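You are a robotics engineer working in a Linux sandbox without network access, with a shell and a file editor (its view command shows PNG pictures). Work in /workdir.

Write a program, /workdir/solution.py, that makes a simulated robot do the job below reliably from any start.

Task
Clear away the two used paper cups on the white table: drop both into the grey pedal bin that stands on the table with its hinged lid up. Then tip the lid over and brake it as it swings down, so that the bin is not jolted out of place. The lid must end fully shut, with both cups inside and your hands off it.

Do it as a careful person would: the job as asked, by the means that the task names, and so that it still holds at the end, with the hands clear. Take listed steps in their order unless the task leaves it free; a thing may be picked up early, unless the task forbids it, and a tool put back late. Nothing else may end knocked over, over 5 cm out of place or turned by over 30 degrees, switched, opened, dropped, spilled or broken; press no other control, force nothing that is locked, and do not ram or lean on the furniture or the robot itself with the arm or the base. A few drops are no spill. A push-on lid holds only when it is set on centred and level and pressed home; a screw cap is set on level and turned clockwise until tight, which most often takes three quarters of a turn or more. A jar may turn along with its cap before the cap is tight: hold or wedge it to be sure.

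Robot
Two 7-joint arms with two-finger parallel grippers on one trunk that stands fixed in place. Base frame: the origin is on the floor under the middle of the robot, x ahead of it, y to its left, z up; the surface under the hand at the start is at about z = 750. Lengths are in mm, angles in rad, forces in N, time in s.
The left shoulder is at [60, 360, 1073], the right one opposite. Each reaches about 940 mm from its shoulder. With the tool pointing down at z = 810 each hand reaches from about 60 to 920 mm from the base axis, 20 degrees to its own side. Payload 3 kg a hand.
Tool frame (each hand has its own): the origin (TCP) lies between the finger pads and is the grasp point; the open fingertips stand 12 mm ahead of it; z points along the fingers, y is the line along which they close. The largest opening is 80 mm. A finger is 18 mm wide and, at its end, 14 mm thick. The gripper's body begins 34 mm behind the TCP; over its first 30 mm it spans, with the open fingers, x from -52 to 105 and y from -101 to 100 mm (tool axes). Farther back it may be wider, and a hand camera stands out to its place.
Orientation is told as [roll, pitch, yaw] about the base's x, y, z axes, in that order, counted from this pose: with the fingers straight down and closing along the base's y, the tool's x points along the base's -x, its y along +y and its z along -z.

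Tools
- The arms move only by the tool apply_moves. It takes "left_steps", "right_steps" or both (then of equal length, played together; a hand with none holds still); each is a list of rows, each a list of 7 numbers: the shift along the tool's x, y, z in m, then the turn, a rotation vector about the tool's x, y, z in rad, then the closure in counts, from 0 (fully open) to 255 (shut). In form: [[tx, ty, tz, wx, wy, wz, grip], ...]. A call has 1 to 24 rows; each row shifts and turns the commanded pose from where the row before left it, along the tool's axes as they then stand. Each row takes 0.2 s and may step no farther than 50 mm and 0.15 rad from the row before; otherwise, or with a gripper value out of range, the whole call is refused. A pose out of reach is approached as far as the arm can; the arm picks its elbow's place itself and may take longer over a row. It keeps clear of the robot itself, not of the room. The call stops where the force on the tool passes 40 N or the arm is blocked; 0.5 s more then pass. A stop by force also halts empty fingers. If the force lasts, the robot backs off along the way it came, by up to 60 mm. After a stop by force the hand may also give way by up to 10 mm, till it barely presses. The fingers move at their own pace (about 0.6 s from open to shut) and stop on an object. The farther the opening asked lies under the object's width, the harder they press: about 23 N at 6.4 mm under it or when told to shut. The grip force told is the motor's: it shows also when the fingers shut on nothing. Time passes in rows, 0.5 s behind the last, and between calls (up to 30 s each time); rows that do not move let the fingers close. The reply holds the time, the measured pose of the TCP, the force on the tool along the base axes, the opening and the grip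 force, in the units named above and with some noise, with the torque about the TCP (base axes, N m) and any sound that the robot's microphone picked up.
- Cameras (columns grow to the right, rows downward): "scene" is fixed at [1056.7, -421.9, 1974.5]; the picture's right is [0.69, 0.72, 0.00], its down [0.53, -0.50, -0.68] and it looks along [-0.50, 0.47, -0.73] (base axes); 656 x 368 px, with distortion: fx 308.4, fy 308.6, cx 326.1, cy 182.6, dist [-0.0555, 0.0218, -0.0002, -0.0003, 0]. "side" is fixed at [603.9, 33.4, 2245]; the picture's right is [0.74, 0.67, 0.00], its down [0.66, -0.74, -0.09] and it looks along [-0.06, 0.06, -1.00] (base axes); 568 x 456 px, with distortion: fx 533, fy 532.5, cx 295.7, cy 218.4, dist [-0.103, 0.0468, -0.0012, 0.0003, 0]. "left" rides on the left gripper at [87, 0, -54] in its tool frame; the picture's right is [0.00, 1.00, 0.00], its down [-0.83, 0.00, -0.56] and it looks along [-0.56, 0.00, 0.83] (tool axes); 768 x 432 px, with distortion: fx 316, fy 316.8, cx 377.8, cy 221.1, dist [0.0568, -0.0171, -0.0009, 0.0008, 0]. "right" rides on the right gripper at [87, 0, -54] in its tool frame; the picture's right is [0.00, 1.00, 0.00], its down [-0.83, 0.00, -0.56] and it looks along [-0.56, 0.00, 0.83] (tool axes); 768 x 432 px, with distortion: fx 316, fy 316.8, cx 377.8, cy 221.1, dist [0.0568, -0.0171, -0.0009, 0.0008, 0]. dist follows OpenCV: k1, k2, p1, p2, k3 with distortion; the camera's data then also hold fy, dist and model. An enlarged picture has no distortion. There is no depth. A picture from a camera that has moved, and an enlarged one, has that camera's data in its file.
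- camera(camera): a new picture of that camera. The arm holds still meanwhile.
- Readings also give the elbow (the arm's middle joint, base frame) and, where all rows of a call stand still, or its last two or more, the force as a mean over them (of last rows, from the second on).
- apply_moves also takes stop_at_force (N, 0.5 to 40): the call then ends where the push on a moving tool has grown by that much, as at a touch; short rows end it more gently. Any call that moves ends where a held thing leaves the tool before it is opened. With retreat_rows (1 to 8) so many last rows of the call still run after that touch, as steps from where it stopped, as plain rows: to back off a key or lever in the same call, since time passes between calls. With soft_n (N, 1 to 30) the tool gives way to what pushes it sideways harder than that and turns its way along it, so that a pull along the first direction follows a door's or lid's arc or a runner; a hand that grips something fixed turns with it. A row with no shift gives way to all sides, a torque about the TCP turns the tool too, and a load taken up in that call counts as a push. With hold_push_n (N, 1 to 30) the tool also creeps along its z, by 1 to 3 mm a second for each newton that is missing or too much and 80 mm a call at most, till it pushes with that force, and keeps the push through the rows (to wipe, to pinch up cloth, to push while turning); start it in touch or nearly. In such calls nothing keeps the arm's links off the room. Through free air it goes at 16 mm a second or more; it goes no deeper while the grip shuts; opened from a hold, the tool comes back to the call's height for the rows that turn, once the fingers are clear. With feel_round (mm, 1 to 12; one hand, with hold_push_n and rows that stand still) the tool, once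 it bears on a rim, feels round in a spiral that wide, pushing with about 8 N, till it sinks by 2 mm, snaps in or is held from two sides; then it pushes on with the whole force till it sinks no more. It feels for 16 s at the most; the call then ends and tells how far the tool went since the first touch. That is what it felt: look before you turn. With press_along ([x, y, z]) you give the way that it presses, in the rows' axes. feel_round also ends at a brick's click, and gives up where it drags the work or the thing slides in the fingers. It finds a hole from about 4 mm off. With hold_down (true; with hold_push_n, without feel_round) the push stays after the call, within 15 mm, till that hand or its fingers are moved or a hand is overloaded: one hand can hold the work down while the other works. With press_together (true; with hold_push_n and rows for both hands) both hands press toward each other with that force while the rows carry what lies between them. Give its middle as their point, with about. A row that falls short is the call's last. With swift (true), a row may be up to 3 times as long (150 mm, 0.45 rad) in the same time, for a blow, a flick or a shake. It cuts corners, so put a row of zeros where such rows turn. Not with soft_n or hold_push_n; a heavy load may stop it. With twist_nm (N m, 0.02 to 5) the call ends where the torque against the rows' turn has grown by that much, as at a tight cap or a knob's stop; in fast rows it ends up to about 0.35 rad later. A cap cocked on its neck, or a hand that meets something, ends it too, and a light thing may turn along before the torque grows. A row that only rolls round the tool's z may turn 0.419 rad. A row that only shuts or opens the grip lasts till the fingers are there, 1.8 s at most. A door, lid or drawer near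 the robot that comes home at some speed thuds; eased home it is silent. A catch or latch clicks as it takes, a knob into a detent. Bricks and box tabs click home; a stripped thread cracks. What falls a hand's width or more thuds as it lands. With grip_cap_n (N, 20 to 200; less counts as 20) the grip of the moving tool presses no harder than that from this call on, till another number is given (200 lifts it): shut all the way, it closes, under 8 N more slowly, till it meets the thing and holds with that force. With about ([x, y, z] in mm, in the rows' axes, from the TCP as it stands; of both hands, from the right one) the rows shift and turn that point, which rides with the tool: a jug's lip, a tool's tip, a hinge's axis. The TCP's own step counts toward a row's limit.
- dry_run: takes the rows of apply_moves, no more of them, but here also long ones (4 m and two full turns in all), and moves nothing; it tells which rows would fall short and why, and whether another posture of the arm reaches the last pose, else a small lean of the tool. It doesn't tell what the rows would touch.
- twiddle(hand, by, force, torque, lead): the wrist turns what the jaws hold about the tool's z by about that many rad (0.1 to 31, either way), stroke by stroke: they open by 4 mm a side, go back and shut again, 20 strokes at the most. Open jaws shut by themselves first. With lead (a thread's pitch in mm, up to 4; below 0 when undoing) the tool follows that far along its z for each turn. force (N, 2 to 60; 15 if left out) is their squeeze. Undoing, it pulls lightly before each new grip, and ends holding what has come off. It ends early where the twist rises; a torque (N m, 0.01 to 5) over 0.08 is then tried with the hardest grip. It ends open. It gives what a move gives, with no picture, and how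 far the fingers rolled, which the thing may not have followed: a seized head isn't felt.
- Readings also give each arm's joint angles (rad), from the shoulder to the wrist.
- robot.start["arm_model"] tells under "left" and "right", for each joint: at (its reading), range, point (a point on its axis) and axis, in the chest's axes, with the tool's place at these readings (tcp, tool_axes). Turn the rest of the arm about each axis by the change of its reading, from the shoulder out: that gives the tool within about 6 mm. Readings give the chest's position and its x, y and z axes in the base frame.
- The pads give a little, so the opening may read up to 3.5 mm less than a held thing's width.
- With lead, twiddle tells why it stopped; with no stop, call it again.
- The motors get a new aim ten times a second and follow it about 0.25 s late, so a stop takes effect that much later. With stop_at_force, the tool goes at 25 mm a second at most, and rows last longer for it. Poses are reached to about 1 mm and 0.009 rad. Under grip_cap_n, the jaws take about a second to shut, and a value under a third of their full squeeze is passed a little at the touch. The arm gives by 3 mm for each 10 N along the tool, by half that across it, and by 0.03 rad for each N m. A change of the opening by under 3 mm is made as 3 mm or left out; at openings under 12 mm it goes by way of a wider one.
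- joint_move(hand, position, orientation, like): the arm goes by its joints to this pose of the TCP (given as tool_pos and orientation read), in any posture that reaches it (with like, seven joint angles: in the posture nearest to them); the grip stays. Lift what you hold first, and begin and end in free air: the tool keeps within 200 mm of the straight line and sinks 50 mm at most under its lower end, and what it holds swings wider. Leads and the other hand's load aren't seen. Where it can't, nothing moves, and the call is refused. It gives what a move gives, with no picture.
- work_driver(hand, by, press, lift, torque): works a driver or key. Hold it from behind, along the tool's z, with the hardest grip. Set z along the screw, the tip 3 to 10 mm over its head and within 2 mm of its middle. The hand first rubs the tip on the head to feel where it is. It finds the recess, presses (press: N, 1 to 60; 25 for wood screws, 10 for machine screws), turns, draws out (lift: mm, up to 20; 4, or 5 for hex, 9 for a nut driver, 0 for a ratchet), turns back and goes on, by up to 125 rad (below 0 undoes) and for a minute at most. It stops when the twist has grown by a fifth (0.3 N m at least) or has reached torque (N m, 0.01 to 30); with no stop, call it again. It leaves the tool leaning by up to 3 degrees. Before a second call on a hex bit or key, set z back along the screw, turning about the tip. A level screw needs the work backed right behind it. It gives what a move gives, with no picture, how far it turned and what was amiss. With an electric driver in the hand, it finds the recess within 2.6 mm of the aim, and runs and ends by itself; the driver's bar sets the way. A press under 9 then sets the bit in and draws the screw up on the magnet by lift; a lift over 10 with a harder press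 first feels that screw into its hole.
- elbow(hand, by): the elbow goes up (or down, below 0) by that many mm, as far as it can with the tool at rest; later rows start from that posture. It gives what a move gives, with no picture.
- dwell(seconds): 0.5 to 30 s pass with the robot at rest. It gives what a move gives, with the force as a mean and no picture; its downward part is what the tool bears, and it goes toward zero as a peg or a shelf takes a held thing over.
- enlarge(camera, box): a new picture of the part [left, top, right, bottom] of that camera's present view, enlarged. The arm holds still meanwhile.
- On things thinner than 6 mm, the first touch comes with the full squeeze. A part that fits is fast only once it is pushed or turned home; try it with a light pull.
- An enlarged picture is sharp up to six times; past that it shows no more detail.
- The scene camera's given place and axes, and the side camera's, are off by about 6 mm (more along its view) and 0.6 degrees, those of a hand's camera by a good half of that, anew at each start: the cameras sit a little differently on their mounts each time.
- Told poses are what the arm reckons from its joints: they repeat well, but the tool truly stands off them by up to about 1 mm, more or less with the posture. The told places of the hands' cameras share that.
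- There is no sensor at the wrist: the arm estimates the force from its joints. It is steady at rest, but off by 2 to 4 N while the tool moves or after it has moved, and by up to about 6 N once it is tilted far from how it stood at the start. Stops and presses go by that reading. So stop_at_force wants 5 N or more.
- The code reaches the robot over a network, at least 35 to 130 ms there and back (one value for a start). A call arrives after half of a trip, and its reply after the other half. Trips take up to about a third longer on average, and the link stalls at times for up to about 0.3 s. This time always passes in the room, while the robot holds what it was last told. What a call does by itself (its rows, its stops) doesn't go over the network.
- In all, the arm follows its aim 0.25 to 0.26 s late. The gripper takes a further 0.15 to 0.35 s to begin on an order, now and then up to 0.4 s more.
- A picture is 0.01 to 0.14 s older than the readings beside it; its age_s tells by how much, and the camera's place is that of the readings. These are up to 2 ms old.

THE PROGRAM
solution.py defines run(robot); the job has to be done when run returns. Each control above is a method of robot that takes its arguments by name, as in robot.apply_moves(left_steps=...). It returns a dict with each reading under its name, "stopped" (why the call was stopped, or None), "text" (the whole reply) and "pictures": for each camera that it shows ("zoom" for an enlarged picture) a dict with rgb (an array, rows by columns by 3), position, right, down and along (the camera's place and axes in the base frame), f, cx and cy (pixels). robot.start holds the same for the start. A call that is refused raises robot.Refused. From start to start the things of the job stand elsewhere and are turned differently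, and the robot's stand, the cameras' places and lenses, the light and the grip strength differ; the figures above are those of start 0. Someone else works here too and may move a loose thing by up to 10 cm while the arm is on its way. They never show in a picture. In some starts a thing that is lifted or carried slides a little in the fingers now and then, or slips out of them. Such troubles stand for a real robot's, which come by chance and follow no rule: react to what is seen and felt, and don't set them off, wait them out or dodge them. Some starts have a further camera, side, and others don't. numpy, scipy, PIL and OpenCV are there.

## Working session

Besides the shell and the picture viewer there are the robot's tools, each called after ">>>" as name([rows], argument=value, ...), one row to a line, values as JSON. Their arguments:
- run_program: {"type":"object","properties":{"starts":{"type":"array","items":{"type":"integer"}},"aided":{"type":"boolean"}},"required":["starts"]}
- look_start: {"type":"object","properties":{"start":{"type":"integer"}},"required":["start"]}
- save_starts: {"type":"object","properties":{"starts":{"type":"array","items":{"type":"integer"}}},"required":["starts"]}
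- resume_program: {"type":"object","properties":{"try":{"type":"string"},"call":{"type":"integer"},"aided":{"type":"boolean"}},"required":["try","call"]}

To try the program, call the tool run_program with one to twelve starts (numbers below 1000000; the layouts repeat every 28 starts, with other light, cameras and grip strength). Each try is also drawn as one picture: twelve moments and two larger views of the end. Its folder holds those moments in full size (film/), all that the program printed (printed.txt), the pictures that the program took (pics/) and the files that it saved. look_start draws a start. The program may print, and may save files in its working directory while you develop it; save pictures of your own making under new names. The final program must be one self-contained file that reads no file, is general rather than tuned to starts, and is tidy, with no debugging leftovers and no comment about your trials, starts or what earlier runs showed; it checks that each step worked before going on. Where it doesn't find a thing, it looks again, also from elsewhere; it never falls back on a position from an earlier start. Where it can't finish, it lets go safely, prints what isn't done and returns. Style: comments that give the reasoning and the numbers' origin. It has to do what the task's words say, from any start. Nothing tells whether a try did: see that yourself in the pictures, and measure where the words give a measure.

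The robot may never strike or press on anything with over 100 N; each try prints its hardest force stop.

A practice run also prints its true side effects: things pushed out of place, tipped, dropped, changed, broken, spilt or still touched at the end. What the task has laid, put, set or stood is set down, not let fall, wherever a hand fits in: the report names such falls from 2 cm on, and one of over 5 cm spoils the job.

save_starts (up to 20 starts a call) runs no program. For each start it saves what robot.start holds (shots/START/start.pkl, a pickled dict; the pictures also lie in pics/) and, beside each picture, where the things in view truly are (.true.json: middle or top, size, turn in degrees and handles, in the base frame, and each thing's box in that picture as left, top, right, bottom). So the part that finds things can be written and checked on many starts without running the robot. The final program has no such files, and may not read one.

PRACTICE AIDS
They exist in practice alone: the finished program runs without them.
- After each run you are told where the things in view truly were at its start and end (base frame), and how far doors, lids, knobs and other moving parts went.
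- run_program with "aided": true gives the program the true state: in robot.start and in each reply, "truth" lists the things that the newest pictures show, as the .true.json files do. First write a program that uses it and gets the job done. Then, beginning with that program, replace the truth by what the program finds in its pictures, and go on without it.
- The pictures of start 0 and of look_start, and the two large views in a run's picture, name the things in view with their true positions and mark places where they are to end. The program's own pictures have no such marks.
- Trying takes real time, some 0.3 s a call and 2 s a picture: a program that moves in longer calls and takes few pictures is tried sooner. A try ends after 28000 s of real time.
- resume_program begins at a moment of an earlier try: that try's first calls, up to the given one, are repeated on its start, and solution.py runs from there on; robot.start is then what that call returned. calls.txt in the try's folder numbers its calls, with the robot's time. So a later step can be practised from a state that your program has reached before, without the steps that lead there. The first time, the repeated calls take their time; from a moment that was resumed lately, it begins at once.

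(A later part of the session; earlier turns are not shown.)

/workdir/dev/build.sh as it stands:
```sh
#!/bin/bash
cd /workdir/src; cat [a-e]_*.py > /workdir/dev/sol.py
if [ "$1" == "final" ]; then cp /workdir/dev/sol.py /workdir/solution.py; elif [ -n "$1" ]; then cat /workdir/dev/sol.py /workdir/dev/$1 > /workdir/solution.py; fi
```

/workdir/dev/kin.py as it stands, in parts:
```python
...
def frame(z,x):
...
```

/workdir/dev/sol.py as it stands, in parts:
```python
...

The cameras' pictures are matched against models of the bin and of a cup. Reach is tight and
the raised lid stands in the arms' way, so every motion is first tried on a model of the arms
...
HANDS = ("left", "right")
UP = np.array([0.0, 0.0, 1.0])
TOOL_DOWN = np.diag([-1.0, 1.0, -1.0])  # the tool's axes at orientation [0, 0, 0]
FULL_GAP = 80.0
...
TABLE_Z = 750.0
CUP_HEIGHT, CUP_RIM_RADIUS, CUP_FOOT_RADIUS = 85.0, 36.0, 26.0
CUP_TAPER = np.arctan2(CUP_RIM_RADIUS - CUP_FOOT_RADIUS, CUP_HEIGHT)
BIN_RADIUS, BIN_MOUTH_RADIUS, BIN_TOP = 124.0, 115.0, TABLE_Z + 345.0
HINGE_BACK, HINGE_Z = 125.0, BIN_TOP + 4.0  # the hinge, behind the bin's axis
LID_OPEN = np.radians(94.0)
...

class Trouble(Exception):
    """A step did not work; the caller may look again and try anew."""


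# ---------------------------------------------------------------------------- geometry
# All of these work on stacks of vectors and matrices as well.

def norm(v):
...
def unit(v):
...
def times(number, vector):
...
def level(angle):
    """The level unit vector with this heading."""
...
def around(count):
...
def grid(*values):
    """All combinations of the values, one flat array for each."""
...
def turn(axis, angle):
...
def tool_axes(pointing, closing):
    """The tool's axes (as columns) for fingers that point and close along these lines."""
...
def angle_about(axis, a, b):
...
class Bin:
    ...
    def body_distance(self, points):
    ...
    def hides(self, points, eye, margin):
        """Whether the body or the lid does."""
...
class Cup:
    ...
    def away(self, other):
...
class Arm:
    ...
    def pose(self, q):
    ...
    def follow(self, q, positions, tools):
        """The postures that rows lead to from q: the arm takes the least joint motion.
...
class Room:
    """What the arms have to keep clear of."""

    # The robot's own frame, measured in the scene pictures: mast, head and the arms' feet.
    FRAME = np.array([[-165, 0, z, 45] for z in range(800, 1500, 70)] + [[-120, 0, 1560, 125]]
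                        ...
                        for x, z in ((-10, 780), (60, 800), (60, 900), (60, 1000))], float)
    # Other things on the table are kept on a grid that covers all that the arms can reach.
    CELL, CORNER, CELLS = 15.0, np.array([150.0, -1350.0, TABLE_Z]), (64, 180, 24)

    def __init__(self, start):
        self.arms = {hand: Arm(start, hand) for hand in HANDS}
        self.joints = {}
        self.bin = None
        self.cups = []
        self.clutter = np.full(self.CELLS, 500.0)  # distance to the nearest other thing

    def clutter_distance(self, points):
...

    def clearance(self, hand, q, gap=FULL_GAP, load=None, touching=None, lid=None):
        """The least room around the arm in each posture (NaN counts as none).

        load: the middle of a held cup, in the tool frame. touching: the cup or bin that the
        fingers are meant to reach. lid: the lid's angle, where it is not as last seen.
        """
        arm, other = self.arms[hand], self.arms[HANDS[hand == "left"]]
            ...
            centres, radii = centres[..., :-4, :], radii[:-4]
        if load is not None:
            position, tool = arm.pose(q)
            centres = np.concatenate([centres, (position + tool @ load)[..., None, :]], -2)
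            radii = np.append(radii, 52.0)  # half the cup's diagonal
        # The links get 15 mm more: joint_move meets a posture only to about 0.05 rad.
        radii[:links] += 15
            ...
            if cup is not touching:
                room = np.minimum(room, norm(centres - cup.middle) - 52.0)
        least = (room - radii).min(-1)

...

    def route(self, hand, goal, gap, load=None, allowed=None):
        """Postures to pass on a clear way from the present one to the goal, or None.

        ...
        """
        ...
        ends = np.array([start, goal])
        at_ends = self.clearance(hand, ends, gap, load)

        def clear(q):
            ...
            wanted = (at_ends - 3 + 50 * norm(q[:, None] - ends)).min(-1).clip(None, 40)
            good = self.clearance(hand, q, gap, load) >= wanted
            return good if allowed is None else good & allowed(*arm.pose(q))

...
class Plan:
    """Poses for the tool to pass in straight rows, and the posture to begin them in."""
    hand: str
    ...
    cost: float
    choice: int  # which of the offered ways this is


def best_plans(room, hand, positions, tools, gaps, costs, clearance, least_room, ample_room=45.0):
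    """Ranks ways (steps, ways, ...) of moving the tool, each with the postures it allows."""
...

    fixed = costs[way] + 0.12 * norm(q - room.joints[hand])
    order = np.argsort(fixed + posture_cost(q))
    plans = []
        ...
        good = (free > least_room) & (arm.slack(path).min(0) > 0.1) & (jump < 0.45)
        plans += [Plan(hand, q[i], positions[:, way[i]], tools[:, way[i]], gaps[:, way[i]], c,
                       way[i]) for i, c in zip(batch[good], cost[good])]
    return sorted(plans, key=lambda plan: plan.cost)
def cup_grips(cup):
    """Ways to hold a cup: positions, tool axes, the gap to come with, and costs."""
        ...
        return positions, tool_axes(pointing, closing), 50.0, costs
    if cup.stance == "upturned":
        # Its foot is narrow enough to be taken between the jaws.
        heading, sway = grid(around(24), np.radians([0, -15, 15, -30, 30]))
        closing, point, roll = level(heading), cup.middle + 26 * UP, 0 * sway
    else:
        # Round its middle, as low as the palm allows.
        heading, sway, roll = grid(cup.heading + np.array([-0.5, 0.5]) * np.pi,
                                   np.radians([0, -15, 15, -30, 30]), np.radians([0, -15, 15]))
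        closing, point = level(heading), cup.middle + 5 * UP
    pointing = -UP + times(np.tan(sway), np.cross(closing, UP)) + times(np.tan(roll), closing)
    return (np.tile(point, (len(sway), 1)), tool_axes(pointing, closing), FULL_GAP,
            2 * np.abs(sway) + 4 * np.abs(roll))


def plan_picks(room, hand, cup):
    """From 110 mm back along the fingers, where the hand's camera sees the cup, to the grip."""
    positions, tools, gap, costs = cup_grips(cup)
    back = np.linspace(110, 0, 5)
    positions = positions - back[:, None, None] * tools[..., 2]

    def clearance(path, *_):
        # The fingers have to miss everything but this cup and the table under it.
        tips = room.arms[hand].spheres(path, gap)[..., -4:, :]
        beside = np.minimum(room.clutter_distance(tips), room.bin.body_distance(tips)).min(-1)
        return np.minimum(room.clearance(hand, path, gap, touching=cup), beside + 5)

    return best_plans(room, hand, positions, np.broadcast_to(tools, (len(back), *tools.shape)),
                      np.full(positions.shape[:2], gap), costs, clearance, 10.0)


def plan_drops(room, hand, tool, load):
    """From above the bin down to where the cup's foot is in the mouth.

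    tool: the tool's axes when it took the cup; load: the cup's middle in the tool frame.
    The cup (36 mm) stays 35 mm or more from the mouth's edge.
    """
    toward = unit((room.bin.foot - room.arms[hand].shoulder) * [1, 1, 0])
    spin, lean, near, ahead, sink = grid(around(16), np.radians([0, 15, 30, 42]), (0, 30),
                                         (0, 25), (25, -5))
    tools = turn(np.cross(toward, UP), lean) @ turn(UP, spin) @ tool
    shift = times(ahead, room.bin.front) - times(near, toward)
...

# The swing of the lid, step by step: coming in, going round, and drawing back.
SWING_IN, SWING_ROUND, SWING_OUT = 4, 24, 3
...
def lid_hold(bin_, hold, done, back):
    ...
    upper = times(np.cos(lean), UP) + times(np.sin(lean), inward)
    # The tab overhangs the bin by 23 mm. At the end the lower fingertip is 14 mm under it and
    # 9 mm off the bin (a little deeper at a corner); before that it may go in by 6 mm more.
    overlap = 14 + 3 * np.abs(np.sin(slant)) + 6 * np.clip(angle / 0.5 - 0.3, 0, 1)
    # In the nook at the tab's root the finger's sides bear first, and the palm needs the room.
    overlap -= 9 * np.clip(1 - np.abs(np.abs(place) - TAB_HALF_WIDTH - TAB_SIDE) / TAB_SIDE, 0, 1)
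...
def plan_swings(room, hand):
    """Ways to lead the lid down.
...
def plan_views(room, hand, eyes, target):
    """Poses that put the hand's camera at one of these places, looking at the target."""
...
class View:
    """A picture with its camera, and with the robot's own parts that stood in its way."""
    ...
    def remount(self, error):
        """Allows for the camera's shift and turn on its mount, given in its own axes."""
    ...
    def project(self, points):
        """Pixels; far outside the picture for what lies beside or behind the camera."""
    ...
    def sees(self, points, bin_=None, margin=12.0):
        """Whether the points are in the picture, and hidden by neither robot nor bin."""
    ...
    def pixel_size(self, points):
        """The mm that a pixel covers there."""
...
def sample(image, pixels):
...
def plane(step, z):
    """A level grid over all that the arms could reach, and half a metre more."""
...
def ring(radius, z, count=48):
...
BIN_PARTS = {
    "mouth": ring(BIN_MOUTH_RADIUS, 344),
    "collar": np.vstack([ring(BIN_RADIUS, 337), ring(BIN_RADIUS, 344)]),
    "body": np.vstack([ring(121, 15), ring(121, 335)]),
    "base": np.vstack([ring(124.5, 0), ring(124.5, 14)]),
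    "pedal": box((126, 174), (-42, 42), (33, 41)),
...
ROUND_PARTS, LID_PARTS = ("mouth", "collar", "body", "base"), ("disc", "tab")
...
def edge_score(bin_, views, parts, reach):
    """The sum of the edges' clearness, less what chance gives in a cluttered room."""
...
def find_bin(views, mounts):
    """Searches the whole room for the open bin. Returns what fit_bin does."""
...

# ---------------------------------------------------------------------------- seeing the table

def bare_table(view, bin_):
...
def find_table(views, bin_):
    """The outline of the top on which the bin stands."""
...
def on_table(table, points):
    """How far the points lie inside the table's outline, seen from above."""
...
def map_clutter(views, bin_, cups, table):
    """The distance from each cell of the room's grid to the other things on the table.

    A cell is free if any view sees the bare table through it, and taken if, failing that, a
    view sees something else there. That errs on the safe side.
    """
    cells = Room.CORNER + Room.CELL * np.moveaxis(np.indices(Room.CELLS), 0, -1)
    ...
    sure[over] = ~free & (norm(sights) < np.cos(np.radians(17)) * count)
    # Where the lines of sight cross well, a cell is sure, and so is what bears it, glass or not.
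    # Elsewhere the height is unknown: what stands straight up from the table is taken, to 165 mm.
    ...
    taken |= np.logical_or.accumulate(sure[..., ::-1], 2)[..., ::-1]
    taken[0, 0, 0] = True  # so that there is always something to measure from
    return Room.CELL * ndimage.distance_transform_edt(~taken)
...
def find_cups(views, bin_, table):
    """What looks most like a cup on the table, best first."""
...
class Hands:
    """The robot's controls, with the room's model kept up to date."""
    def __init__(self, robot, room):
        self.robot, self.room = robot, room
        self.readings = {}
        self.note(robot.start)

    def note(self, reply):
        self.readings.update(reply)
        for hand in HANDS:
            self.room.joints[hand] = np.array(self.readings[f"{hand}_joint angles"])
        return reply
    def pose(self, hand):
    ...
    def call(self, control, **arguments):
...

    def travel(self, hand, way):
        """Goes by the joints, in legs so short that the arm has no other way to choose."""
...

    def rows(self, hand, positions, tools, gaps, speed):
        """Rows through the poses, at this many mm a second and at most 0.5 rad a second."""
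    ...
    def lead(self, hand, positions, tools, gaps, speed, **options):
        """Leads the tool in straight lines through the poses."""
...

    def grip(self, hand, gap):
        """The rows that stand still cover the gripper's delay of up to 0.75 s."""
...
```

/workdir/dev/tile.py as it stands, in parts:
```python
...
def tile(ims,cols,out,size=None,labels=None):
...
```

View /workdir/dev/t.png

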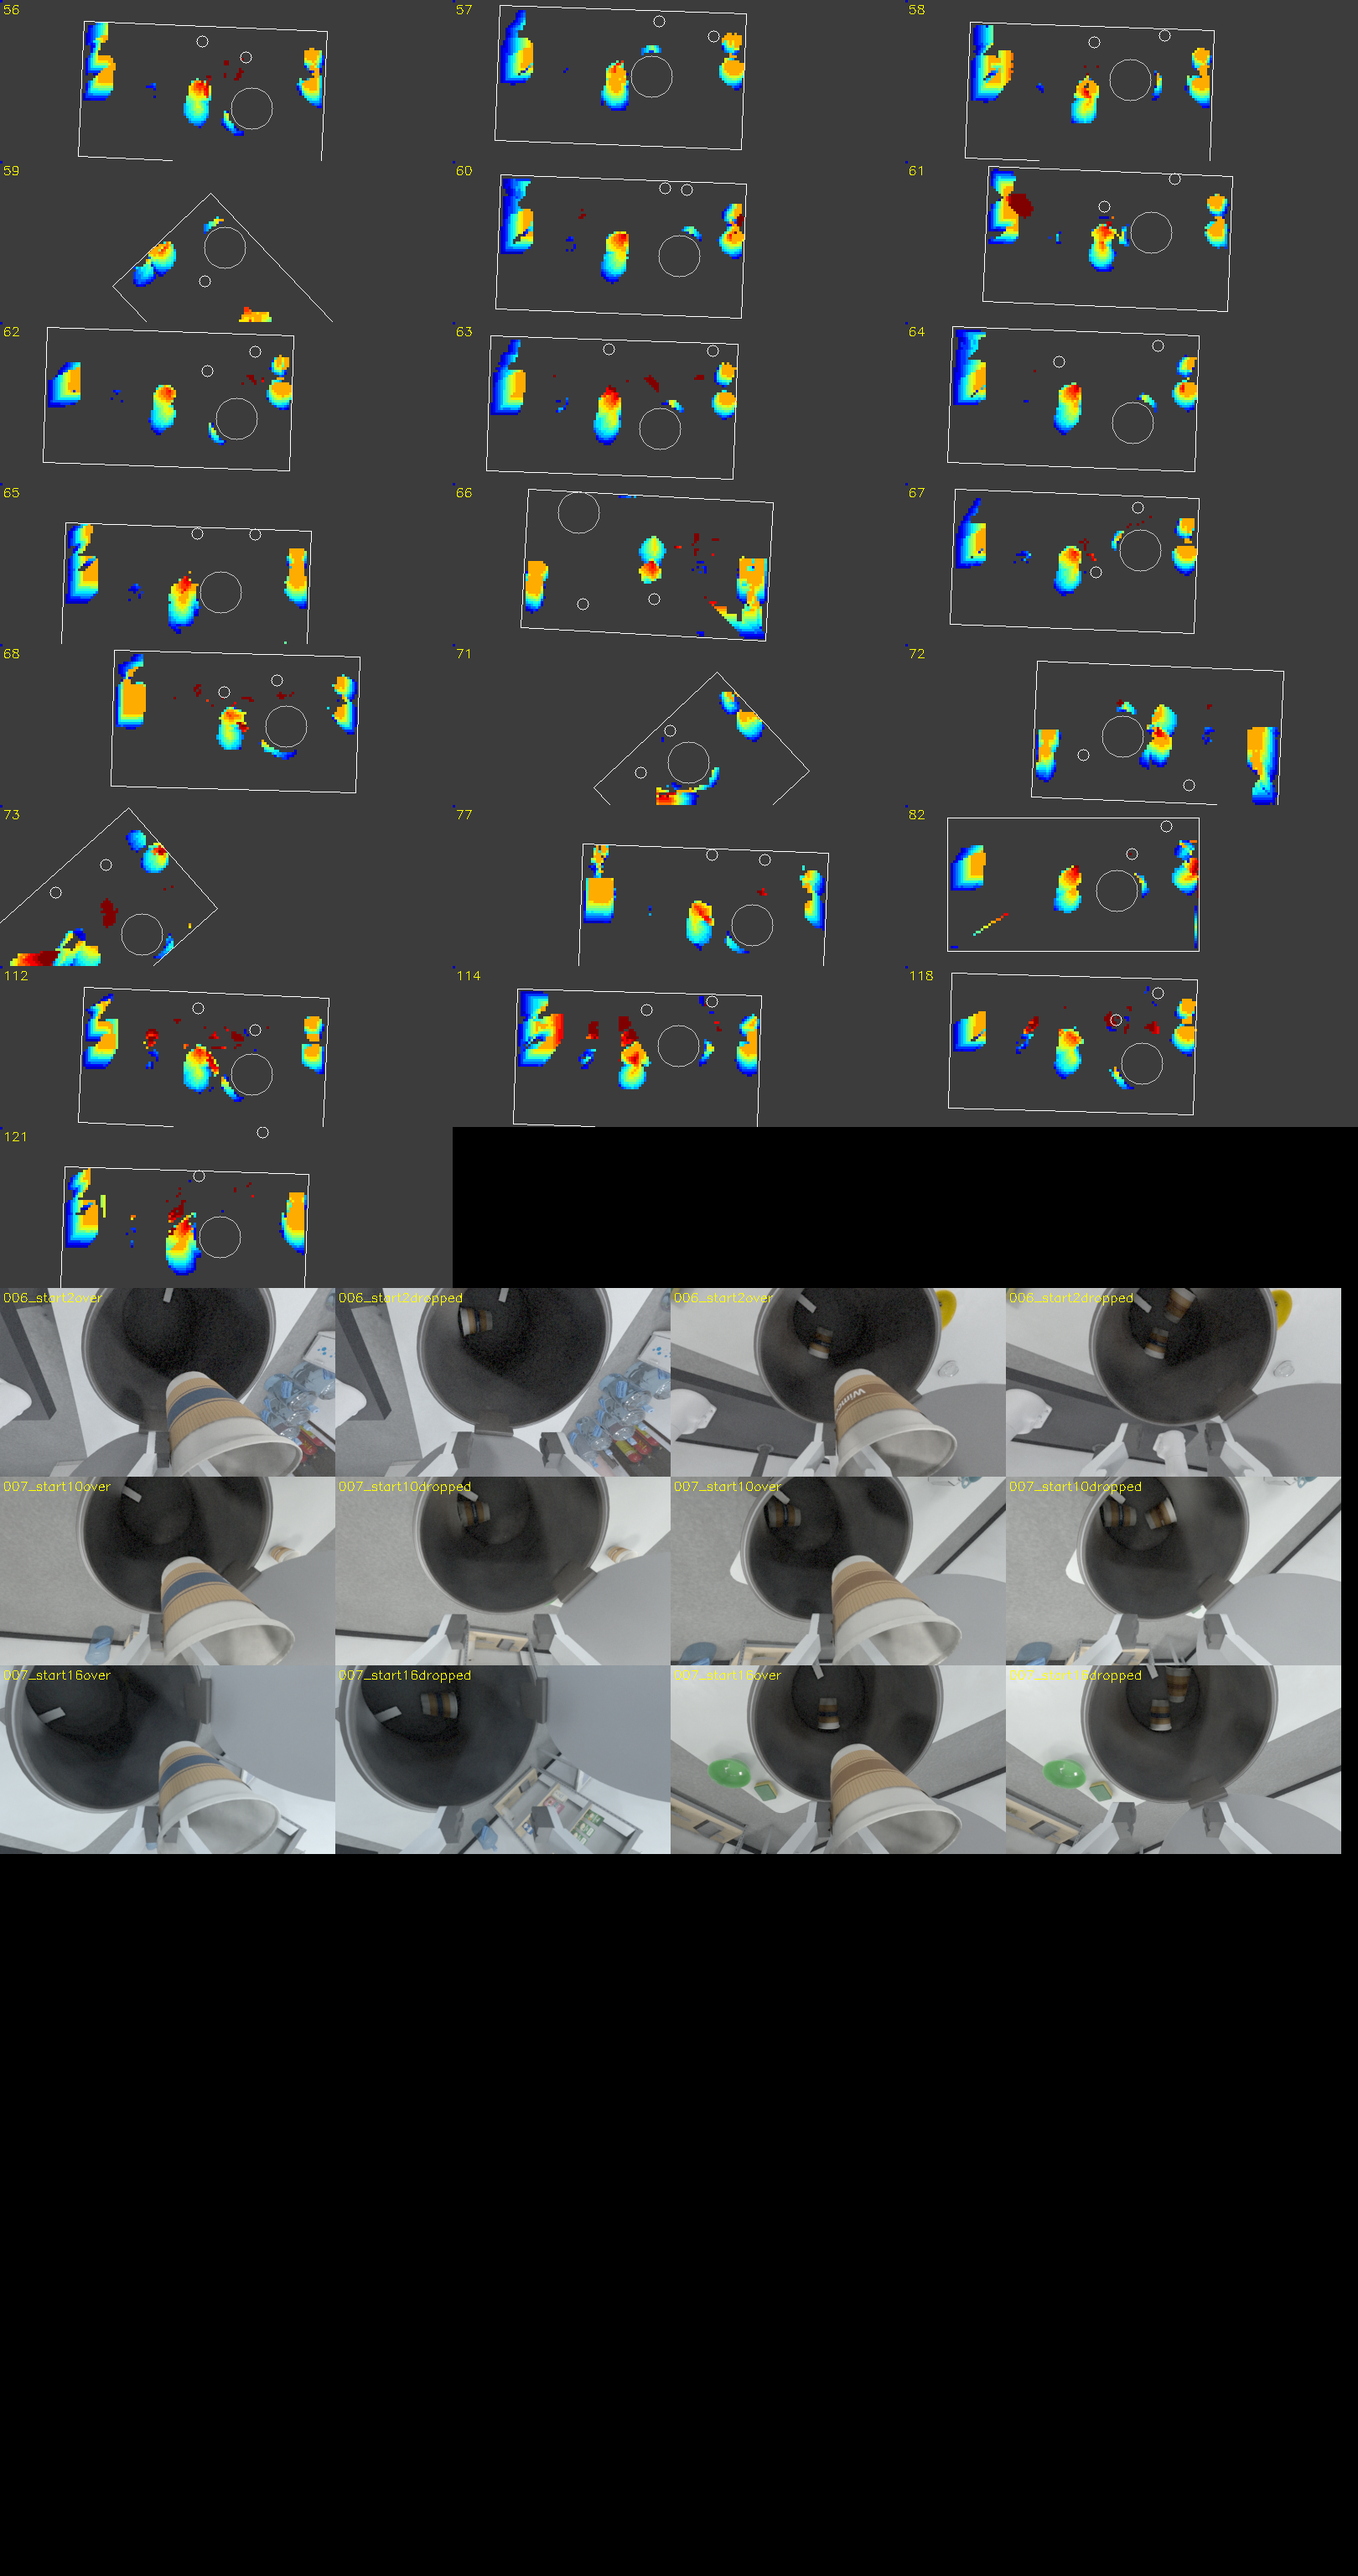

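```bash
cd /workdir; python3 - <<'E'
p='/workdir/src/c_see.py'; s=open(p).read()
i=s.index('    # Where the lines of sight cross well'); j=s.index('    taken[0, 0, 0]')
s=s[:i]+'''    # Where lines of sight cross well, close to a footprint, a cell is sure, and so is what bears
    # it, glass or not. Elsewhere, only what stands straight up from the table is taken.
    sure &= ndimage.binary_dilation(maybe[..., 0], iterations=3)[..., None]
    taken = np.logical_or.accumulate(sure[..., ::-1], 2)[..., ::-1] | maybe & (
        np.logical_and.accumulate(ndimage.binary_dilation(maybe, np.ones((3, 3, 1))), 2))
'''+s[j:]
s=s.replace('''    A cell is free if any view sees the bare table through it, and taken if, failing that, a
    view sees something else there. That errs on the safe side.
''','''    A cell is free if any view sees the bare table through it. What remains is somewhat larger
    than the things themselves, which errs on the safe side.
''')
s=s.replace('''# ---------------------------------------------------------------------------- seeing the table
''','''def lid_angle(bin_, views):
    return max(np.linspace(0, LID_OPEN, 48),
               key=lambda angle: edge_score(replace(bin_, lid=angle), views, LID_PARTS, 5.0))


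def count_inside(bin_, view):
    """How many cups show against the bin's black floor, judged by their area."""
    x, y = np.mgrid[-105:106:3, -105:106:3]
    points = bin_.foot + np.stack([x, y, np.full(x.shape, BIN_FLOOR + CUP_FOOT_RADIUS)], -1)
    mouth = view.eye + (points - view.eye) * (view.eye[2] - BIN_TOP) / (view.eye[2] - points[0, 0, 2])
    seen = view.sees(points) & (np.hypot(x, y) < 105) & (bin_.body_distance(mouth - 50 * UP) < -18)
    if not seen.any():
        return 0
    light = sample(cv2.GaussianBlur(view.grey, (0, 0), 1.5), view.project(points))
    pale = seen & (light > np.percentile(light[seen], 25) + 0.25)
    pale = ndimage.binary_fill_holes(ndimage.binary_closing(pale, iterations=2))
    # Opening takes away the pedal's lever, 15 mm wide. One cup covers 4000 to 5300 square mm.
    area = 9 * ndimage.binary_opening(pale, iterations=4).sum()
    return int(area > 1800) + int(area > 6500)


# ---------------------------------------------------------------------------- seeing the table
''')
open(p,'w').write(s)

p='/workdir/src/a_base.py'; s=open(p).read()
s=s.replace("HINGE_BACK, HINGE_Z =","BIN_FLOOR = 24.0  # above the table\nHINGE_BACK, HINGE_Z =")
s=s.replace('''class Trouble(Exception):
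    """A step did not work; the caller may look again and try anew."""
''','''class Trouble(Exception):
    """A step did not work; the caller may look again and try anew."""


class GiveUp(Exception):
    """Trying again would not help."""
''')
open(p,'w').write(s)

p='/workdir/src/b_plan.py'; s=open(p).read()
s=s.replace('''    # Other things on the table are kept on a grid that covers all that the arms can reach.
    CELL, CORNER, CELLS = 15.0, np.array([150.0, -1350.0, TABLE_Z]), (64, 180, 24)
''','''    # Other things on the table are kept on a grid that covers all that the arms can reach. It
    # is 165 mm high: the tallest of them, a jar with a funnel, measures 142 mm.
    CELL, CORNER, CELLS = 15.0, np.array([150.0, -1350.0, TABLE_Z]), (64, 180, 12)
''')
s=s.replace('''        self.joints = {}
''','''        self.joints = {}
        self.loads = dict.fromkeys(HANDS)  # the middle of a held cup, in the tool frame
        self.setbacks = {hand: [] for hand in HANDS}  # postures that the robot did not get to
''')
s=s.replace('''    def clearance(self, hand, q, gap=FULL_GAP, load=None, touching=None, lid=None):''','''    def clearance(self, hand, q, gap=FULL_GAP, touching=None, lid=None):''')
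s=s.replace('''        load: the middle of a held cup, in the tool frame. touching: the cup or bin that the
        fingers are meant to reach. lid: the lid's angle, where it is not as last seen.
''','''        touching: the cup or bin that the fingers, or what they hold, are meant to reach.
        lid: the lid's angle, where it is not as last seen.
''')
s=s.replace('''        if load is not None:
            position, tool = arm.pose(q)
            centres = np.concatenate([centres, (position + tool @ load)[..., None, :]], -2)
            radii = np.append(radii, 52.0)  # half the cup's diagonal
''','''        elif self.loads[hand] is not None:
            position, tool = arm.pose(q)
            held = position + tool @ self.loads[hand]
            centres = np.concatenate([centres, held[..., None, :]], -2)
            radii = np.append(radii, CUP_BOUND)
''')
s=s.replace("cup.middle) - 52.0)","cup.middle) - CUP_BOUND)")
s=s.replace("def route(self, hand, goal, gap, load=None, allowed=None):","def route(self, hand, goal, gap, allowed=None):").replace("hand, ends, gap, load)","hand, ends, gap)").replace("hand, q, gap, load) >= wanted","hand, q, gap) >= wanted")
s=s.replace('''    choice: int  # which of the offered ways this is
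''','''
    def shifted(self, old, new, angle):
        """The same, for a thing that stands at new instead of old, turned by the angle."""
        rotation = turn(UP, angle)
        return replace(self, positions=new + (self.positions - old) @ rotation.T,
                       tools=rotation @ self.tools)
''')
s=s.replace('''        plans += [Plan(hand, q[i], positions[:, way[i]], tools[:, way[i]], gaps[:, way[i]], c,
                       way[i]) for i, c in zip(batch[good], cost[good])]''','''        plans += [Plan(hand, q[i], positions[:, way[i]], tools[:, way[i]], gaps[:, way[i]], c)
                  for i, c in zip(batch[good], cost[good])]''')
s=s.replace('''    fixed = costs[way] + 0.12 * norm(q - room.joints[hand])
''','''    # Reaching across to the other arm's side brings the arms close, and is done only at need.
    across = -positions[0, way, 1] * np.sign(arm.shoulder[1])
    fixed = costs[way] + 0.12 * norm(q - room.joints[hand]) + 0.006 * np.maximum(across - 100, 0)
    for posture in room.setbacks[hand]:
        fixed += 4 * np.exp(-norm(q - posture) ** 2 / 2)
''')
i=s.index('    if cup.stance == "upturned":\n        # Its foot'); j=s.index('# The swing of the lid')
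s=s[:i]+'''    if cup.stance == "upturned":
        # Its foot is narrow enough to be taken between the jaws.
        heading, sway = grid(around(24), np.radians([0, -15, 15, -30, 30]))
        point, tilt, costs = cup.middle + 26 * UP, times(np.tan(sway), level(heading)), np.abs(sway)
        closing = level(heading + np.pi / 2)
    else:
        # Round its middle, as deep as the palm allows when it lies along the cup's sloping top.
        flip, sway, roll = grid((1, -1), np.radians([13, 3, 25, 38]), np.radians([0, -15, 15]))
        closing = times(flip, level(cup.heading + np.pi / 2))
        tilt = times(np.tan(sway), level(cup.heading)) + times(np.tan(roll), closing)
        point, costs = cup.middle + 4 * UP, np.abs(sway - 2 * CUP_TAPER) + 2 * np.abs(roll)
    return np.tile(point, (len(tilt), 1)), tool_axes(tilt - UP, closing), FULL_GAP, 2 * costs


def pick_clearance(room, hand, cup, gap, path):
    """The fingers have to miss everything but this cup and the table under it."""
    tips = room.arms[hand].spheres(path, gap)[..., -4:, :]
    beside = np.minimum(room.clutter_distance(tips), room.bin.body_distance(tips)).min(-1)
    return np.minimum(room.clearance(hand, path, gap, touching=cup), beside - 5)


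def plan_picks(room, hand, cup):
    """Along the fingers to the grip: from where the hand's camera sees all round the cup, by
    way of the middle step, where the fingertips are 12 mm short of it."""
    positions, tools, gap, costs = cup_grips(cup)
    back = np.array([110, 78, 46, 23, 0])
    positions = positions - back[:, None, None] * tools[..., 2]
    return best_plans(room, hand, positions, np.broadcast_to(tools, (len(back), *tools.shape)),
                      np.full(positions.shape[:2], gap), costs,
                      lambda path, *_: pick_clearance(room, hand, cup, gap, path), 10.0)


def load_after(plan, cup):
    """Where the cup's middle will be in the tool frame."""
    load = (cup.middle - plan.positions[-1]) @ plan.tools[-1]
    if cup.stance == "upright":  # the pinch brings its wall into line with the jaws
        load[1:] = 30 * np.sign(load[1]), 24
    return load


def plan_drops(room, hand, load):
    """From above the bin down to where the cup's foot is in the mouth.

    The cup's middle stays within 45 mm of the bin's axis, so that even a tumbling cup passes
    15 mm inside the rim. A hand that leans away from its shoulder reaches farther.
    """
    toward = unit((room.bin.foot - room.arms[hand].shoulder) * [1, 1, 0])
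    spin, lean, near, ahead, sink = grid(around(16), np.radians([0, 15, 30, 42, 55]), (0, 30, 45),
                                         (0, 25), (25, -5))
    tools = turn(np.cross(toward, UP), lean) @ turn(UP, spin) @ TOOL_DOWN
    shift = times(ahead, room.bin.front) - times(near, toward)
    shift *= np.minimum(1, 45 / np.maximum(norm(shift), 1))[:, None]
    middle = room.bin.foot * [1, 1, 0] + shift + times(BIN_TOP + CUP_HEIGHT / 2 - sink, UP)
    rise = np.linspace(sink + 50, 0, 3)
    positions = middle - tools @ load + times(rise, UP)
    costs = 1.5 * lean + 0.01 * norm(shift) + 0.6 * (sink < 0)
    return best_plans(room, hand, positions, np.broadcast_to(tools, (3, *tools.shape)),
                      np.zeros(positions.shape[:2]), costs,
                      lambda path, *_: room.clearance(hand, path, touching=room.bin), 15.0)


'''+s[j:]
s=s.replace('''    # The tab overhangs the bin by 23 mm. At the end the lower fingertip is 14 mm under it and
    # 9 mm off the bin (a little deeper at a corner); before that it may go in by 6 mm more.
    overlap = 14 + 3 * np.abs(np.sin(slant)) + 6 * np.clip(angle / 0.5 - 0.3, 0, 1)
''','''    # The tab overhangs the bin by 21 mm. At the end the lower fingertip is 13 mm under it and
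    # 8 mm off the bin (a little deeper at a corner); higher up it may go in by 5 mm more.
    overlap = 13 + 3 * np.abs(np.sin(slant)) + 5 * np.clip(angle / 0.4 - 0.6, 0, 1)
''')
open(p,'w').write(s)
p='/workdir/src/a_base.py'; s=open(p).read()
s=s.replace("CUP_TAPER =","CUP_BOUND = 54.0  # the radius of a sphere round it\nCUP_TAPER =")
open(p,'w').write(s)

p='/workdir/src/d_move.py'; s=open(p).read()
i=s.index('    def travel'); j=s.index('    def rows')
s=s[:i]+'''    def travel(self, hand, goal, allowed=None):
        """Goes by the joints, in legs so short that the arm has no other way to choose.

        Returns False, without moving, if there is no clear way.
        """
        arm, last = self.room.arms[hand], self.room.joints[hand]
        way = self.room.route(hand, goal, self.gap(hand), allowed)
        for stop in way or ():
            length = norm(np.diff(arm.pose(np.linspace(last, stop, 10))[0], axis=0)).sum()
            legs = 1 + int(max(norm(stop - last) / 1.2, length / 300))
            for q in np.linspace(last, stop, legs + 1)[1:]:
                position, tool = arm.pose(q)
                angles = Rotation.from_matrix(tool @ TOOL_DOWN).as_euler("xyz")
                self.call("joint_move", hand=hand, position=position.tolist(),
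                          orientation=angles.tolist(), like=q.tolist())
            last = stop
        return way is not None

    def begin(self, plans, preferred=None):
        """Goes to the first posture of the best plan to which there is a way.

        preferred: tells the poses that the way should keep to, if it can.
        """
        for allowed, plan in itertools.product({preferred: 0, None: 0}, plans[:18:3]):
            try:
                if self.travel(plan.hand, plan.posture, allowed):
                    return plan
            except Trouble:
                self.room.setbacks[plan.hand].append(plan.posture)
                raise
        for plan in plans[:1]:
            self.room.setbacks[plan.hand].append(plan.posture)
        raise Trouble("the arm has no clear way there")

'''+s[j:]
s=s.replace('''        self.readings.update(reply)
''','''        self.readings.update(reply)
        self.thuds += "thud" in str(reply.get("heard"))
''').replace("        self.readings = {}\n","        self.readings, self.thuds = {}, 0\n")
s=s.replace('''    def grip(self, hand, gap):''','''    def play(self, plan, steps, speed, gap=None, **options):
        """Leads the tool through these steps of a plan."""
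        steps = list(steps)
        self.lead(plan.hand, plan.positions[steps], plan.tools[steps],
                  plan.gaps[steps] if gap is None else [gap] * len(steps), speed, **options)

    def grip(self, hand, gap):''')
s+='''

# ---------------------------------------------------------------------------- looking

class Eyes:
    """The cameras. What they show goes into the room's model."""

    # A finger as its own camera sees it: how far out from the pad, z, and a radius.
    FINGER = ((6, 4, 14), (8, -8, 14), (13, -20, 15), (20, -32, 17))
    BIN_SEEN = 0.55  # edges are found to about 0.7 on the bin, and to about 0.3 by chance
    CUP_SEEN, CUP_SURE = 0.6, 0.8  # cups score 0.65 to 0.9, other things mostly under 0.6

    def __init__(self, robot, hands):
        self.robot, self.hands, self.room = robot, hands, hands.room
        self.cameras = list(robot.start["pictures"])
        self.mounts = {}  # each camera's error on its mount
        self.bin_views = []  # all that have shown the bin where it now stands
        self.table = None

    def view(self, camera, picture):
        blockers = [Room.FRAME]
        for hand, arm in self.room.arms.items():
            gap, (position, tool) = self.hands.gap(hand), self.hands.pose(hand)
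            spheres = np.c_[arm.spheres(self.room.joints[hand], gap), arm.radii]
            if hand == camera:
                spheres = np.vstack([spheres[:arm.link_count - 2]] + [
                    [*(position + tool @ [0, side * (gap / 2 + out), z]), radius]
                    for side in (-1, 1) for out, z, radius in self.FINGER])
            blockers.append(spheres)
            if self.room.loads[hand] is not None:
                blockers.append([*(position + tool @ self.room.loads[hand]), CUP_BOUND + 5])
        view = View(camera, picture, np.vstack(blockers))
        view.remount(self.mounts.get(camera, np.zeros(6)))
        return view

    def look(self, *cameras):
        return [self.view(camera, self.robot.camera(camera=camera)["pictures"][camera])
                for camera in cameras or self.cameras]

    def enlarge(self, view, point):
        """A sharper view of 130 mm round the point; the camera must not have moved since."""
        centre, half = view.project(point), max(130 / view.pixel_size(point), 32)
        box_ = np.concatenate([centre - half, centre + half]).clip(0, np.tile(view.size, 2))
        reply = self.robot.enlarge(camera=view.camera, box=[int(edge) for edge in box_])
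        return self.view(view.camera, reply["pictures"]["zoom"])

    def follow_bin(self, views):
        """Brings the bin's place up to date. Returns whether it stood where it was thought to."""
        known, parts = self.room.bin, tuple(BIN_PARTS)
        if known is not None:
            now, _, seen = fit_bin(known, views, self.mounts, parts, (10, 7, 5))
            # A few views alone place it to about 8 mm and 2 degrees at the worst.
            if (seen > self.BIN_SEEN and norm(now.foot - known.foot) < 12
                    and abs(now.heading - known.heading) < 0.06):
                self.bin_views = self.bin_views[-24:] + views
                self.room.bin, self.mounts, _ = fit_bin(known, self.bin_views, self.mounts, parts,
                                                        (7, 5, 4, 4))
                return True
        now, mounts, seen = find_bin(views, self.mounts)
        if seen < self.BIN_SEEN:
            raise Trouble("the open bin was not seen")
        self.room.bin, self.mounts, self.bin_views = now, mounts, list(views)
        return False

    def survey(self, wanted, earlier=()):
        """Finds the bin, the cups and the other things. Returns the views.

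        Doubtful spots are enlarged until so many cups are found. earlier: views from other
        places, taken just before.
        """
        views = self.look()
        self.follow_bin(views)
        bin_, every = self.room.bin, views + list(earlier)
        if self.table is None:
            self.table = find_table(every, bin_)
        cups = []
        for cup in find_cups(every, bin_, self.table)[:wanted + 3]:
            if (0.45 if len(cups) < wanted else 0.7) < cup.score < self.CUP_SURE:
                nearest = sorted((view for view in views if view.sees(cup.middle, bin_)),
                                 key=lambda view: view.pixel_size(cup.middle))
                sharp = [self.enlarge(view, cup.middle) for view in nearest[:2]]
                cup = fit_any_cup(sharp or every, cup.x, cup.y, bin_, self.table, 25.0)
            elif cup.score < self.CUP_SURE:
                continue
            if cup.score > self.CUP_SEEN:
                cups.append(cup)
        self.room.cups = cups
        self.room.clutter = map_clutter(every, bin_, cups, self.table)
        return every

    def watch(self, hand, cup):
        """The cup as the hand's camera sees it from close by."""
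        seen = fit_any_cup(self.look(hand), cup.x, cup.y, self.room.bin, self.table, 25.0, 2.0)
        if seen.score < 0.55 or seen.stance != cup.stance or seen.away(cup) > 24:
            raise Trouble("the cup is no longer as it was seen")
        return seen
'''
open(p,'w').write(s)
E
cat > src/e_job.py <<'E'


# ---------------------------------------------------------------------------- the job

class Job:
    CUPS = 2
    # Either arm's posture of rest: drawn back, with the hand 170 mm above the raised lid's top
    # and its camera overlooking the table.
    PARKED = np.array([-0.2, -0.5, 0.0, 1.2, 0.0, 2.35, -0.55])
    # The force reading is off by up to 4 N in motion; twice that is a touch.
    TOUCH = 8.0

    def __init__(self, robot):
        self.room = Room(robot.start)
        self.hands = Hands(robot, self.room)
        self.eyes = Eyes(robot, self.hands)
        self.first_views = [self.eyes.view(*item) for item in robot.start["pictures"].items()]
        self.inside, self.shut = 0, False

    def work(self):
        try:
            self.eyes.follow_bin(self.first_views)
        except Trouble:
            pass  # the survey looks again, from the postures of rest
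        self.attempt(self.clear_cups, 10)
        self.attempt(self.shut_lid, 4)

    def attempt(self, step, times_):
        """Each attempt begins with the hands at rest, and with a fresh look."""
        for _ in range(times_):
            try:
                self.park()
                return step()
            except Trouble as trouble:
                print(f"Setback: {trouble}.")
        raise GiveUp("too many setbacks")

    def park(self):
        for hand in HANDS:
            if norm(self.room.joints[hand] - self.PARKED) > 0.2:
                self.back_off(hand)
                if not self.hands.travel(hand, self.PARKED):
                    raise Trouble("the arm has no clear way back")
            if self.hands.gap(hand) < FULL_GAP - 5 and self.room.loads[hand] is None:
                self.hands.grip(hand, FULL_GAP)

    def back_off(self, hand):
        """Takes a hand that is low or close to something 70 mm away from it, in a straight line."""
        q, gap = self.room.joints[hand], self.hands.gap(hand)
        position, tool = self.hands.pose(hand)
        if self.room.clearance(hand, q, gap) > 20 and position[2] > TABLE_Z + 140:
            return
        home = unit(self.room.arms[hand].shoulder - position)
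        ways = unit([-tool[:, 2], UP, UP - tool[:, 2], UP + home, home - tool[:, 2]])
        positions = position + np.array([0, 23, 46, 70])[:, None, None] * ways
        path = self.room.arms[hand].follow(np.tile(q, (len(ways), 1)), positions, [tool] * 4)
        # Straight back is the way that the fingers came in, so it gets 10 mm in its favour.
        best = np.argmax(self.room.clearance(hand, path, gap).mean(0) + [10, 0, 0, 0, 0])
        self.hands.lead(hand, positions[-1:, best], [tool],
                        [gap if self.room.loads[hand] is None else 0.0], 60)

    # ------------------------------------------------------------------------ the cups

    def clear_cups(self):
        while True:
            earlier, self.first_views = self.first_views, []
            views = self.eyes.survey(self.CUPS - self.inside, earlier)
            if not self.room.cups and self.inside < self.CUPS:
                self.search(views)
            if not self.room.cups:
                return
            cup, plans = self.choose()
            self.inside = min(self.inside, self.CUPS - len(self.room.cups))
            self.carry(self.pick(cup, plans))
            self.park()

    def search(self, views):
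        """Looks for a missing cup: in the bin, and wherever the table has been seen worst."""
        bin_, points = self.room.bin, plane(30.0, TABLE_Z + CUP_HEIGHT / 2)
        eyes = bin_.foot + np.vstack([ring(out, up, 6) for out in (10, 45) for up in (600, 520)])
        for view in self.look_from(eyes, bin_.foot):
            self.inside = max(self.inside, count_inside(bin_, view))
        reach = np.min([norm(points - arm.shoulder) for arm in self.room.arms.values()], 0)
        points = points[(on_table(self.eyes.table, points) > 30) & (reach < 1100)
                        & (bin_.body_distance(points) > CUP_RIM_RADIUS)]
        extra = []
        for _ in range(4):
            if self.room.cups or self.inside == self.CUPS:
                return
            sharpness = sum(view.sees(points, bin_, 40.0) / view.pixel_size(points)
                            for view in views)
            target = points[np.argmin(sharpness)]
            points = points[norm(points - target) > 150]
            eyes = target + np.vstack([ring(out, up, 8) for out in (100, 300) for up in (400, 600)])
            extra += self.look_from(eyes[[not bin_.hides(target, e, 40.0) for e in eyes]], target)
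            views = self.eyes.survey(self.CUPS - self.inside, extra)
        if not self.room.cups:
            raise GiveUp("a cup is nowhere to be seen")

    def look_from(self, eyes, target):
        """A hand's view of the target from one of these places, if any can be reached."""
        plans = sorted((plan for hand in HANDS for plan in plan_views(self.room, hand, eyes, target)),
                       key=lambda plan: plan.cost)
        if not plans:
            return []
        views = self.eyes.look(self.hands.begin(plans).hand)
        self.park()
        return views

    def choose(self):
        """The cup that is easiest to take and to drop, and the ways for one hand to take it."""
        options = []
        for hand in HANDS:
            drops = {}
            for cup in self.room.cups:
                plans = []
                for plan in plan_picks(self.room, hand, cup)[:40]:
                    load = load_after(plan, cup)
                    side = round(load[1] / 30)
                    if side not in drops:
                        drops[side] = plan_drops(self.room, hand, load)
                    plans += [replace(plan, cost=plan.cost + drop.cost) for drop in drops[side][:1]]
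                if plans:
                    options.append((cup, sorted(plans, key=lambda plan: plan.cost)))
        if not options:
            raise GiveUp("no hand can take the cup to the bin: it is out of reach")
        return min(options, key=lambda option: option[1][0].cost)

    def pick(self, cup, plans):
        """Takes the cup and lifts it. Returns the plan as it was carried out."""
        hand, gap = plans[0].hand, plans[0].gaps[0]
        self.hands.grip(hand, gap)
        plan = self.hands.begin(plans)
        # The aim is set anew from above, and once more just before the fingers pass the rim.
        for steps in ((0, 1, 2), (2, 3, 4)):
            seen = self.eyes.watch(hand, cup)
            plan = plan.shifted(cup.middle, seen.middle, seen.heading - cup.heading)
            self.room.cups[self.room.cups.index(cup)] = cup = seen
            rest = slice(steps[0], None)
            path = self.room.arms[hand].follow(self.room.joints[hand], plan.positions[rest],
                                               plan.tools[rest])
            if pick_clearance(self.room, hand, cup, gap, path).min() < 0:
                raise Trouble("there is no room for the hand at the cup")
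            self.hands.play(plan, steps, 50, stop_at_force=self.TOUCH)
        self.hands.grip(hand, 0.0)
        if not self.holds(hand):
            self.hands.grip(hand, gap)
            raise Trouble("the fingers missed the cup")
        self.room.cups.remove(cup)
        self.room.loads[hand] = load_after(plan, cup)
        return plan

    def holds(self, hand):
        """The wall with its rolled rim keeps the jaws about 4 mm apart; empty, they read 0."""
        return self.hands.gap(hand) > 1.2

    def carry(self, pick):
        """Lifts the cup and drops it into the bin, or else sets it down where it stood."""
        hand, lifted = pick.hand, False
        for _ in range(4):
            try:
                if lifted:
                    self.back_off(hand)
                else:
                    lifted = True
                    self.hands.play(pick, (3, 2, 1, 0), 80, 0.0)
                return self.drop(hand, pick.gaps[0])
            except Trouble as trouble:
                self.hands.grip(hand, 0.0)
                if not self.holds(hand):
                    self.room.loads[hand] = None
                    raise Trouble("the cup slipped out of the fingers") from None
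                print(f"Setback: {trouble}.")
        self.hands.begin([pick])
        self.hands.play(pick, (1, 2, 3, 4), 50, 0.0)
        self.let_go(hand, pick.gaps[0])
        raise Trouble("the cup could not be taken to the bin, and was set down")

    def drop(self, hand, gap):
        load = self.room.loads[hand]

        def careful(position, tool):
            # Mouth up and over the table: a cup that slips then stays within reach.
            return (tool[..., 2, 2] < -0.5) & (on_table(self.eyes.table, position + tool @ load) > 10)

        bin_ = self.room.bin
        plan = self.hands.begin(plan_drops(self.room, hand, load), careful)
        if not self.eyes.follow_bin(self.eyes.look()):
            raise Trouble("the bin stands elsewhere now")
        plan = plan.shifted(bin_.foot, self.room.bin.foot, 0.0)
        self.hands.play(plan, (1, 2), 50, stop_at_force=self.TOUCH)
        if not self.holds(hand):
            raise Trouble("the fingers are empty")
        thuds = self.hands.thuds
        self.let_go(hand, gap)
        # It counts as inside if it was heard to land; else the search will look for it.
        self.inside += self.hands.thuds > thuds
        self.hands.play(plan, (1, 0), 80, gap)

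    def let_go(self, hand, gap):
        ...
E
python3 - <<'E'
p='/workdir/src/e_job.py'; s=open(p).read()
i=s.index('        thuds = self.hands.thuds')
s=s[:i]+'''        # A cup left hanging on a finger shows when the jaws shut again.
        thuds = self.hands.thuds
        for opening in (gap, (gap + FULL_GAP) / 2, FULL_GAP):
            self.hands.grip(hand, opening)
            self.hands.grip(hand, 0.0)
            if not self.holds(hand):
                break
        else:
            raise Trouble("the cup clings to the fingers")
        self.room.loads[hand] = None
        # It counts as inside if it was heard to land; otherwise it will be searched for.
        self.inside += self.hands.thuds > thuds

    # ------------------------------------------------------------------------ the lid

    def shut_lid(self):
        views = self.eyes.look()
        angle = lid_angle(self.room.bin, views)
        if angle > np.radians(3):
            self.eyes.follow_bin(views)
            self.swing()
            self.park()
            if lid_angle(self.room.bin, self.eyes.look()) > np.radians(3):
                raise Trouble("the lid is not seen to be shut")
        self.shut = True

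    def swing(self):
        bin_ = self.room.bin
        plans = sorted((plan for hand in HANDS for plan in plan_swings(self.room, hand)),
                       key=lambda plan: plan.cost)
        if not plans:
            raise GiveUp("the lid is out of reach")
        plan = self.hands.begin(plans)
        if not self.eyes.follow_bin(self.eyes.look()):
            raise Trouble("the bin stands elsewhere now")
        plan = plan.shifted(bin_.foot, self.room.bin.foot, self.room.bin.heading - bin_.heading)
        self.hands.play(plan, range(SWING_IN), 50, FULL_GAP, stop_at_force=self.TOUCH)
        self.hands.grip(plan.hand, plan.gaps[SWING_IN - 1])
        end = SWING_IN + SWING_ROUND
        self.hands.play(plan, range(SWING_IN, SWING_IN + 8), 50)
        if lid_angle(self.room.bin, self.eyes.look()) > np.radians(85):
            raise Trouble("the fingers missed the lid")
        self.hands.play(plan, range(SWING_IN + 8, end - 5), 70)
        self.hands.play(plan, range(end - 5, end - 2), 30)
        self.hands.play(plan, range(end - 2, end), 10)
        self.room.bin = replace(self.room.bin, lid=0.0)
        self.hands.play(plan, range(end, end + SWING_OUT), 40)


def run(robot):
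    job = Job(robot)
    try:
        job.work()
    except GiveUp as reason:
        print(f"Not done: {job.CUPS - job.inside} cup(s) not in the bin, lid not shut; {reason}.")
        try:
            job.park()
        except Trouble as trouble:
            print(f"The hands stay where they are: {trouble}.")
'''
s=s.replace("self.let_go(hand, pick.gaps[0])","self.hands.grip(hand, pick.gaps[0])\n        self.room.loads[hand] = None")
open(p,'w').write(s)
E
cat > dev/tail5.py <<'E'


import builtins, pickle, time, traceback
_out=open('out.txt','w'); _T={}; _clock=[0]
def print(*a,**k): builtins.print(f'[{_clock[0]:.0f}]',*a,file=_out,flush=True)
def _truth(r):
    if r.get('truth'):
        for t in r['truth']:
            if 'lid' in t['name']: _T['lid']=t
            if t['name']=='bin': _T['bin']=t
        _T['cups']=[t for t in r['truth'] if t['name']=='paper cup']
def _wrap(cls,name,after):
    f=getattr(cls,name)
    def g(self,*a,**k):
        t=time.process_time(); r=f(self,*a,**k); after(self,r,a,time.process_time()-t); return r
    setattr(cls,name,g)
def _cup(c):
    d=min([np.hypot(c.x-t['centre'][0],c.y-t['centre'][1]) for t in _T.get('cups',[])] or [-1])
    return f'{c.stance[:3]}({c.x:.0f},{c.y:.0f}) s{c.score:.2f} e{d:.0f}'
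def _bin(self,r,a,dt):
    b=self.room.bin; s=''
    if 'lid' in _T:
        l=_T['lid']; f=unit([-l['axis'][1],l['axis'][0],0]); d=b.hinge-l['pivot']
        s=f'err front {d@f:.1f} side {d@np.cross(UP,f):.1f} head {np.degrees(angle_about(UP,f,b.front)):.1f}'
    print('bin',r,s)
_wrap(Eyes,'follow_bin',_bin)
_wrap(Eyes,'survey',lambda s,r,a,dt:print('survey',a[0],[_cup(c) for c in s.room.cups],f'{dt:.0f}s'))
_wrap(Job,'choose',lambda s,r,a,dt:print('choose',_cup(r[0]),r[1][0].hand,f'cost {r[1][0].cost:.1f} lean {np.degrees(np.arccos(-r[1][0].tools[0][2,2])):.0f} {dt:.0f}s'))
_wrap(Hands,'begin',lambda s,r,a,dt:print('  at',r.hand,r.positions[0].round(),f'cost {r.cost:.1f} {dt:.0f}s'))
_fac,_la,_fb,_ci=fit_any_cup,lid_angle,fit_bin,count_inside
def fit_any_cup(views,*a):
    c=_fac(views,*a)
    if a[4]==25.: print('  fit',len(views),_cup(c))
    return c
def lid_angle(*a):
    r=_la(*a); print('lid',round(np.degrees(r)),'true',_T.get('lid',{}).get('now')); return r
def fit_bin(*a):
    r=_fb(*a)
    if a[4]==(10,7,5): print(f'  fresh q{r[2]:.2f} d{norm(r[0].foot-a[0].foot):.1f} h{np.degrees(r[0].heading-a[0].heading):.1f}')
    return r
def count_inside(*a):
    r=_ci(*a); print('count_inside',r); return r
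class _Robot:
    def __init__(s,r): s.r=r; s.start=r.start; s.Refused=r.Refused; s.log=[]; _truth(r.start)
    def __getattr__(s,n):
        def f(**k):
            try: r=getattr(s.r,n)(**k)
            except s.r.Refused as e: print('REFUSED',n,e,k if n=='joint_move' else ''); raise
            _truth(r); _clock[0]=r.get('clock',_clock[0])
            if r.get('heard') or r.get('stopped'): print('   ',n,r.get('heard'),r.get('stopped'),[r[h+'_tool_pos'] for h in HANDS])
            s.log.append((n,k,r)); return r
        return f
_run=run
def run(robot):
    R=_Robot(robot); t=time.time()
    try: _run(R)
    except Exception: print(traceback.format_exc())
    print('end',f'{time.time()-t:.0f}s real, {time.process_time():.0f} cpu'); pickle.dump((robot.start,R.log),open('log.pkl','wb'))
E
dev/build.sh tail5.py; python3 -m pyflakes dev/sol.py 2>/dev/null; python3 -c "import sys; sys.path.insert(0,'dev'); import sol"; wc -l dev/sol.py
```

```text
1614 dev/sol.py
```

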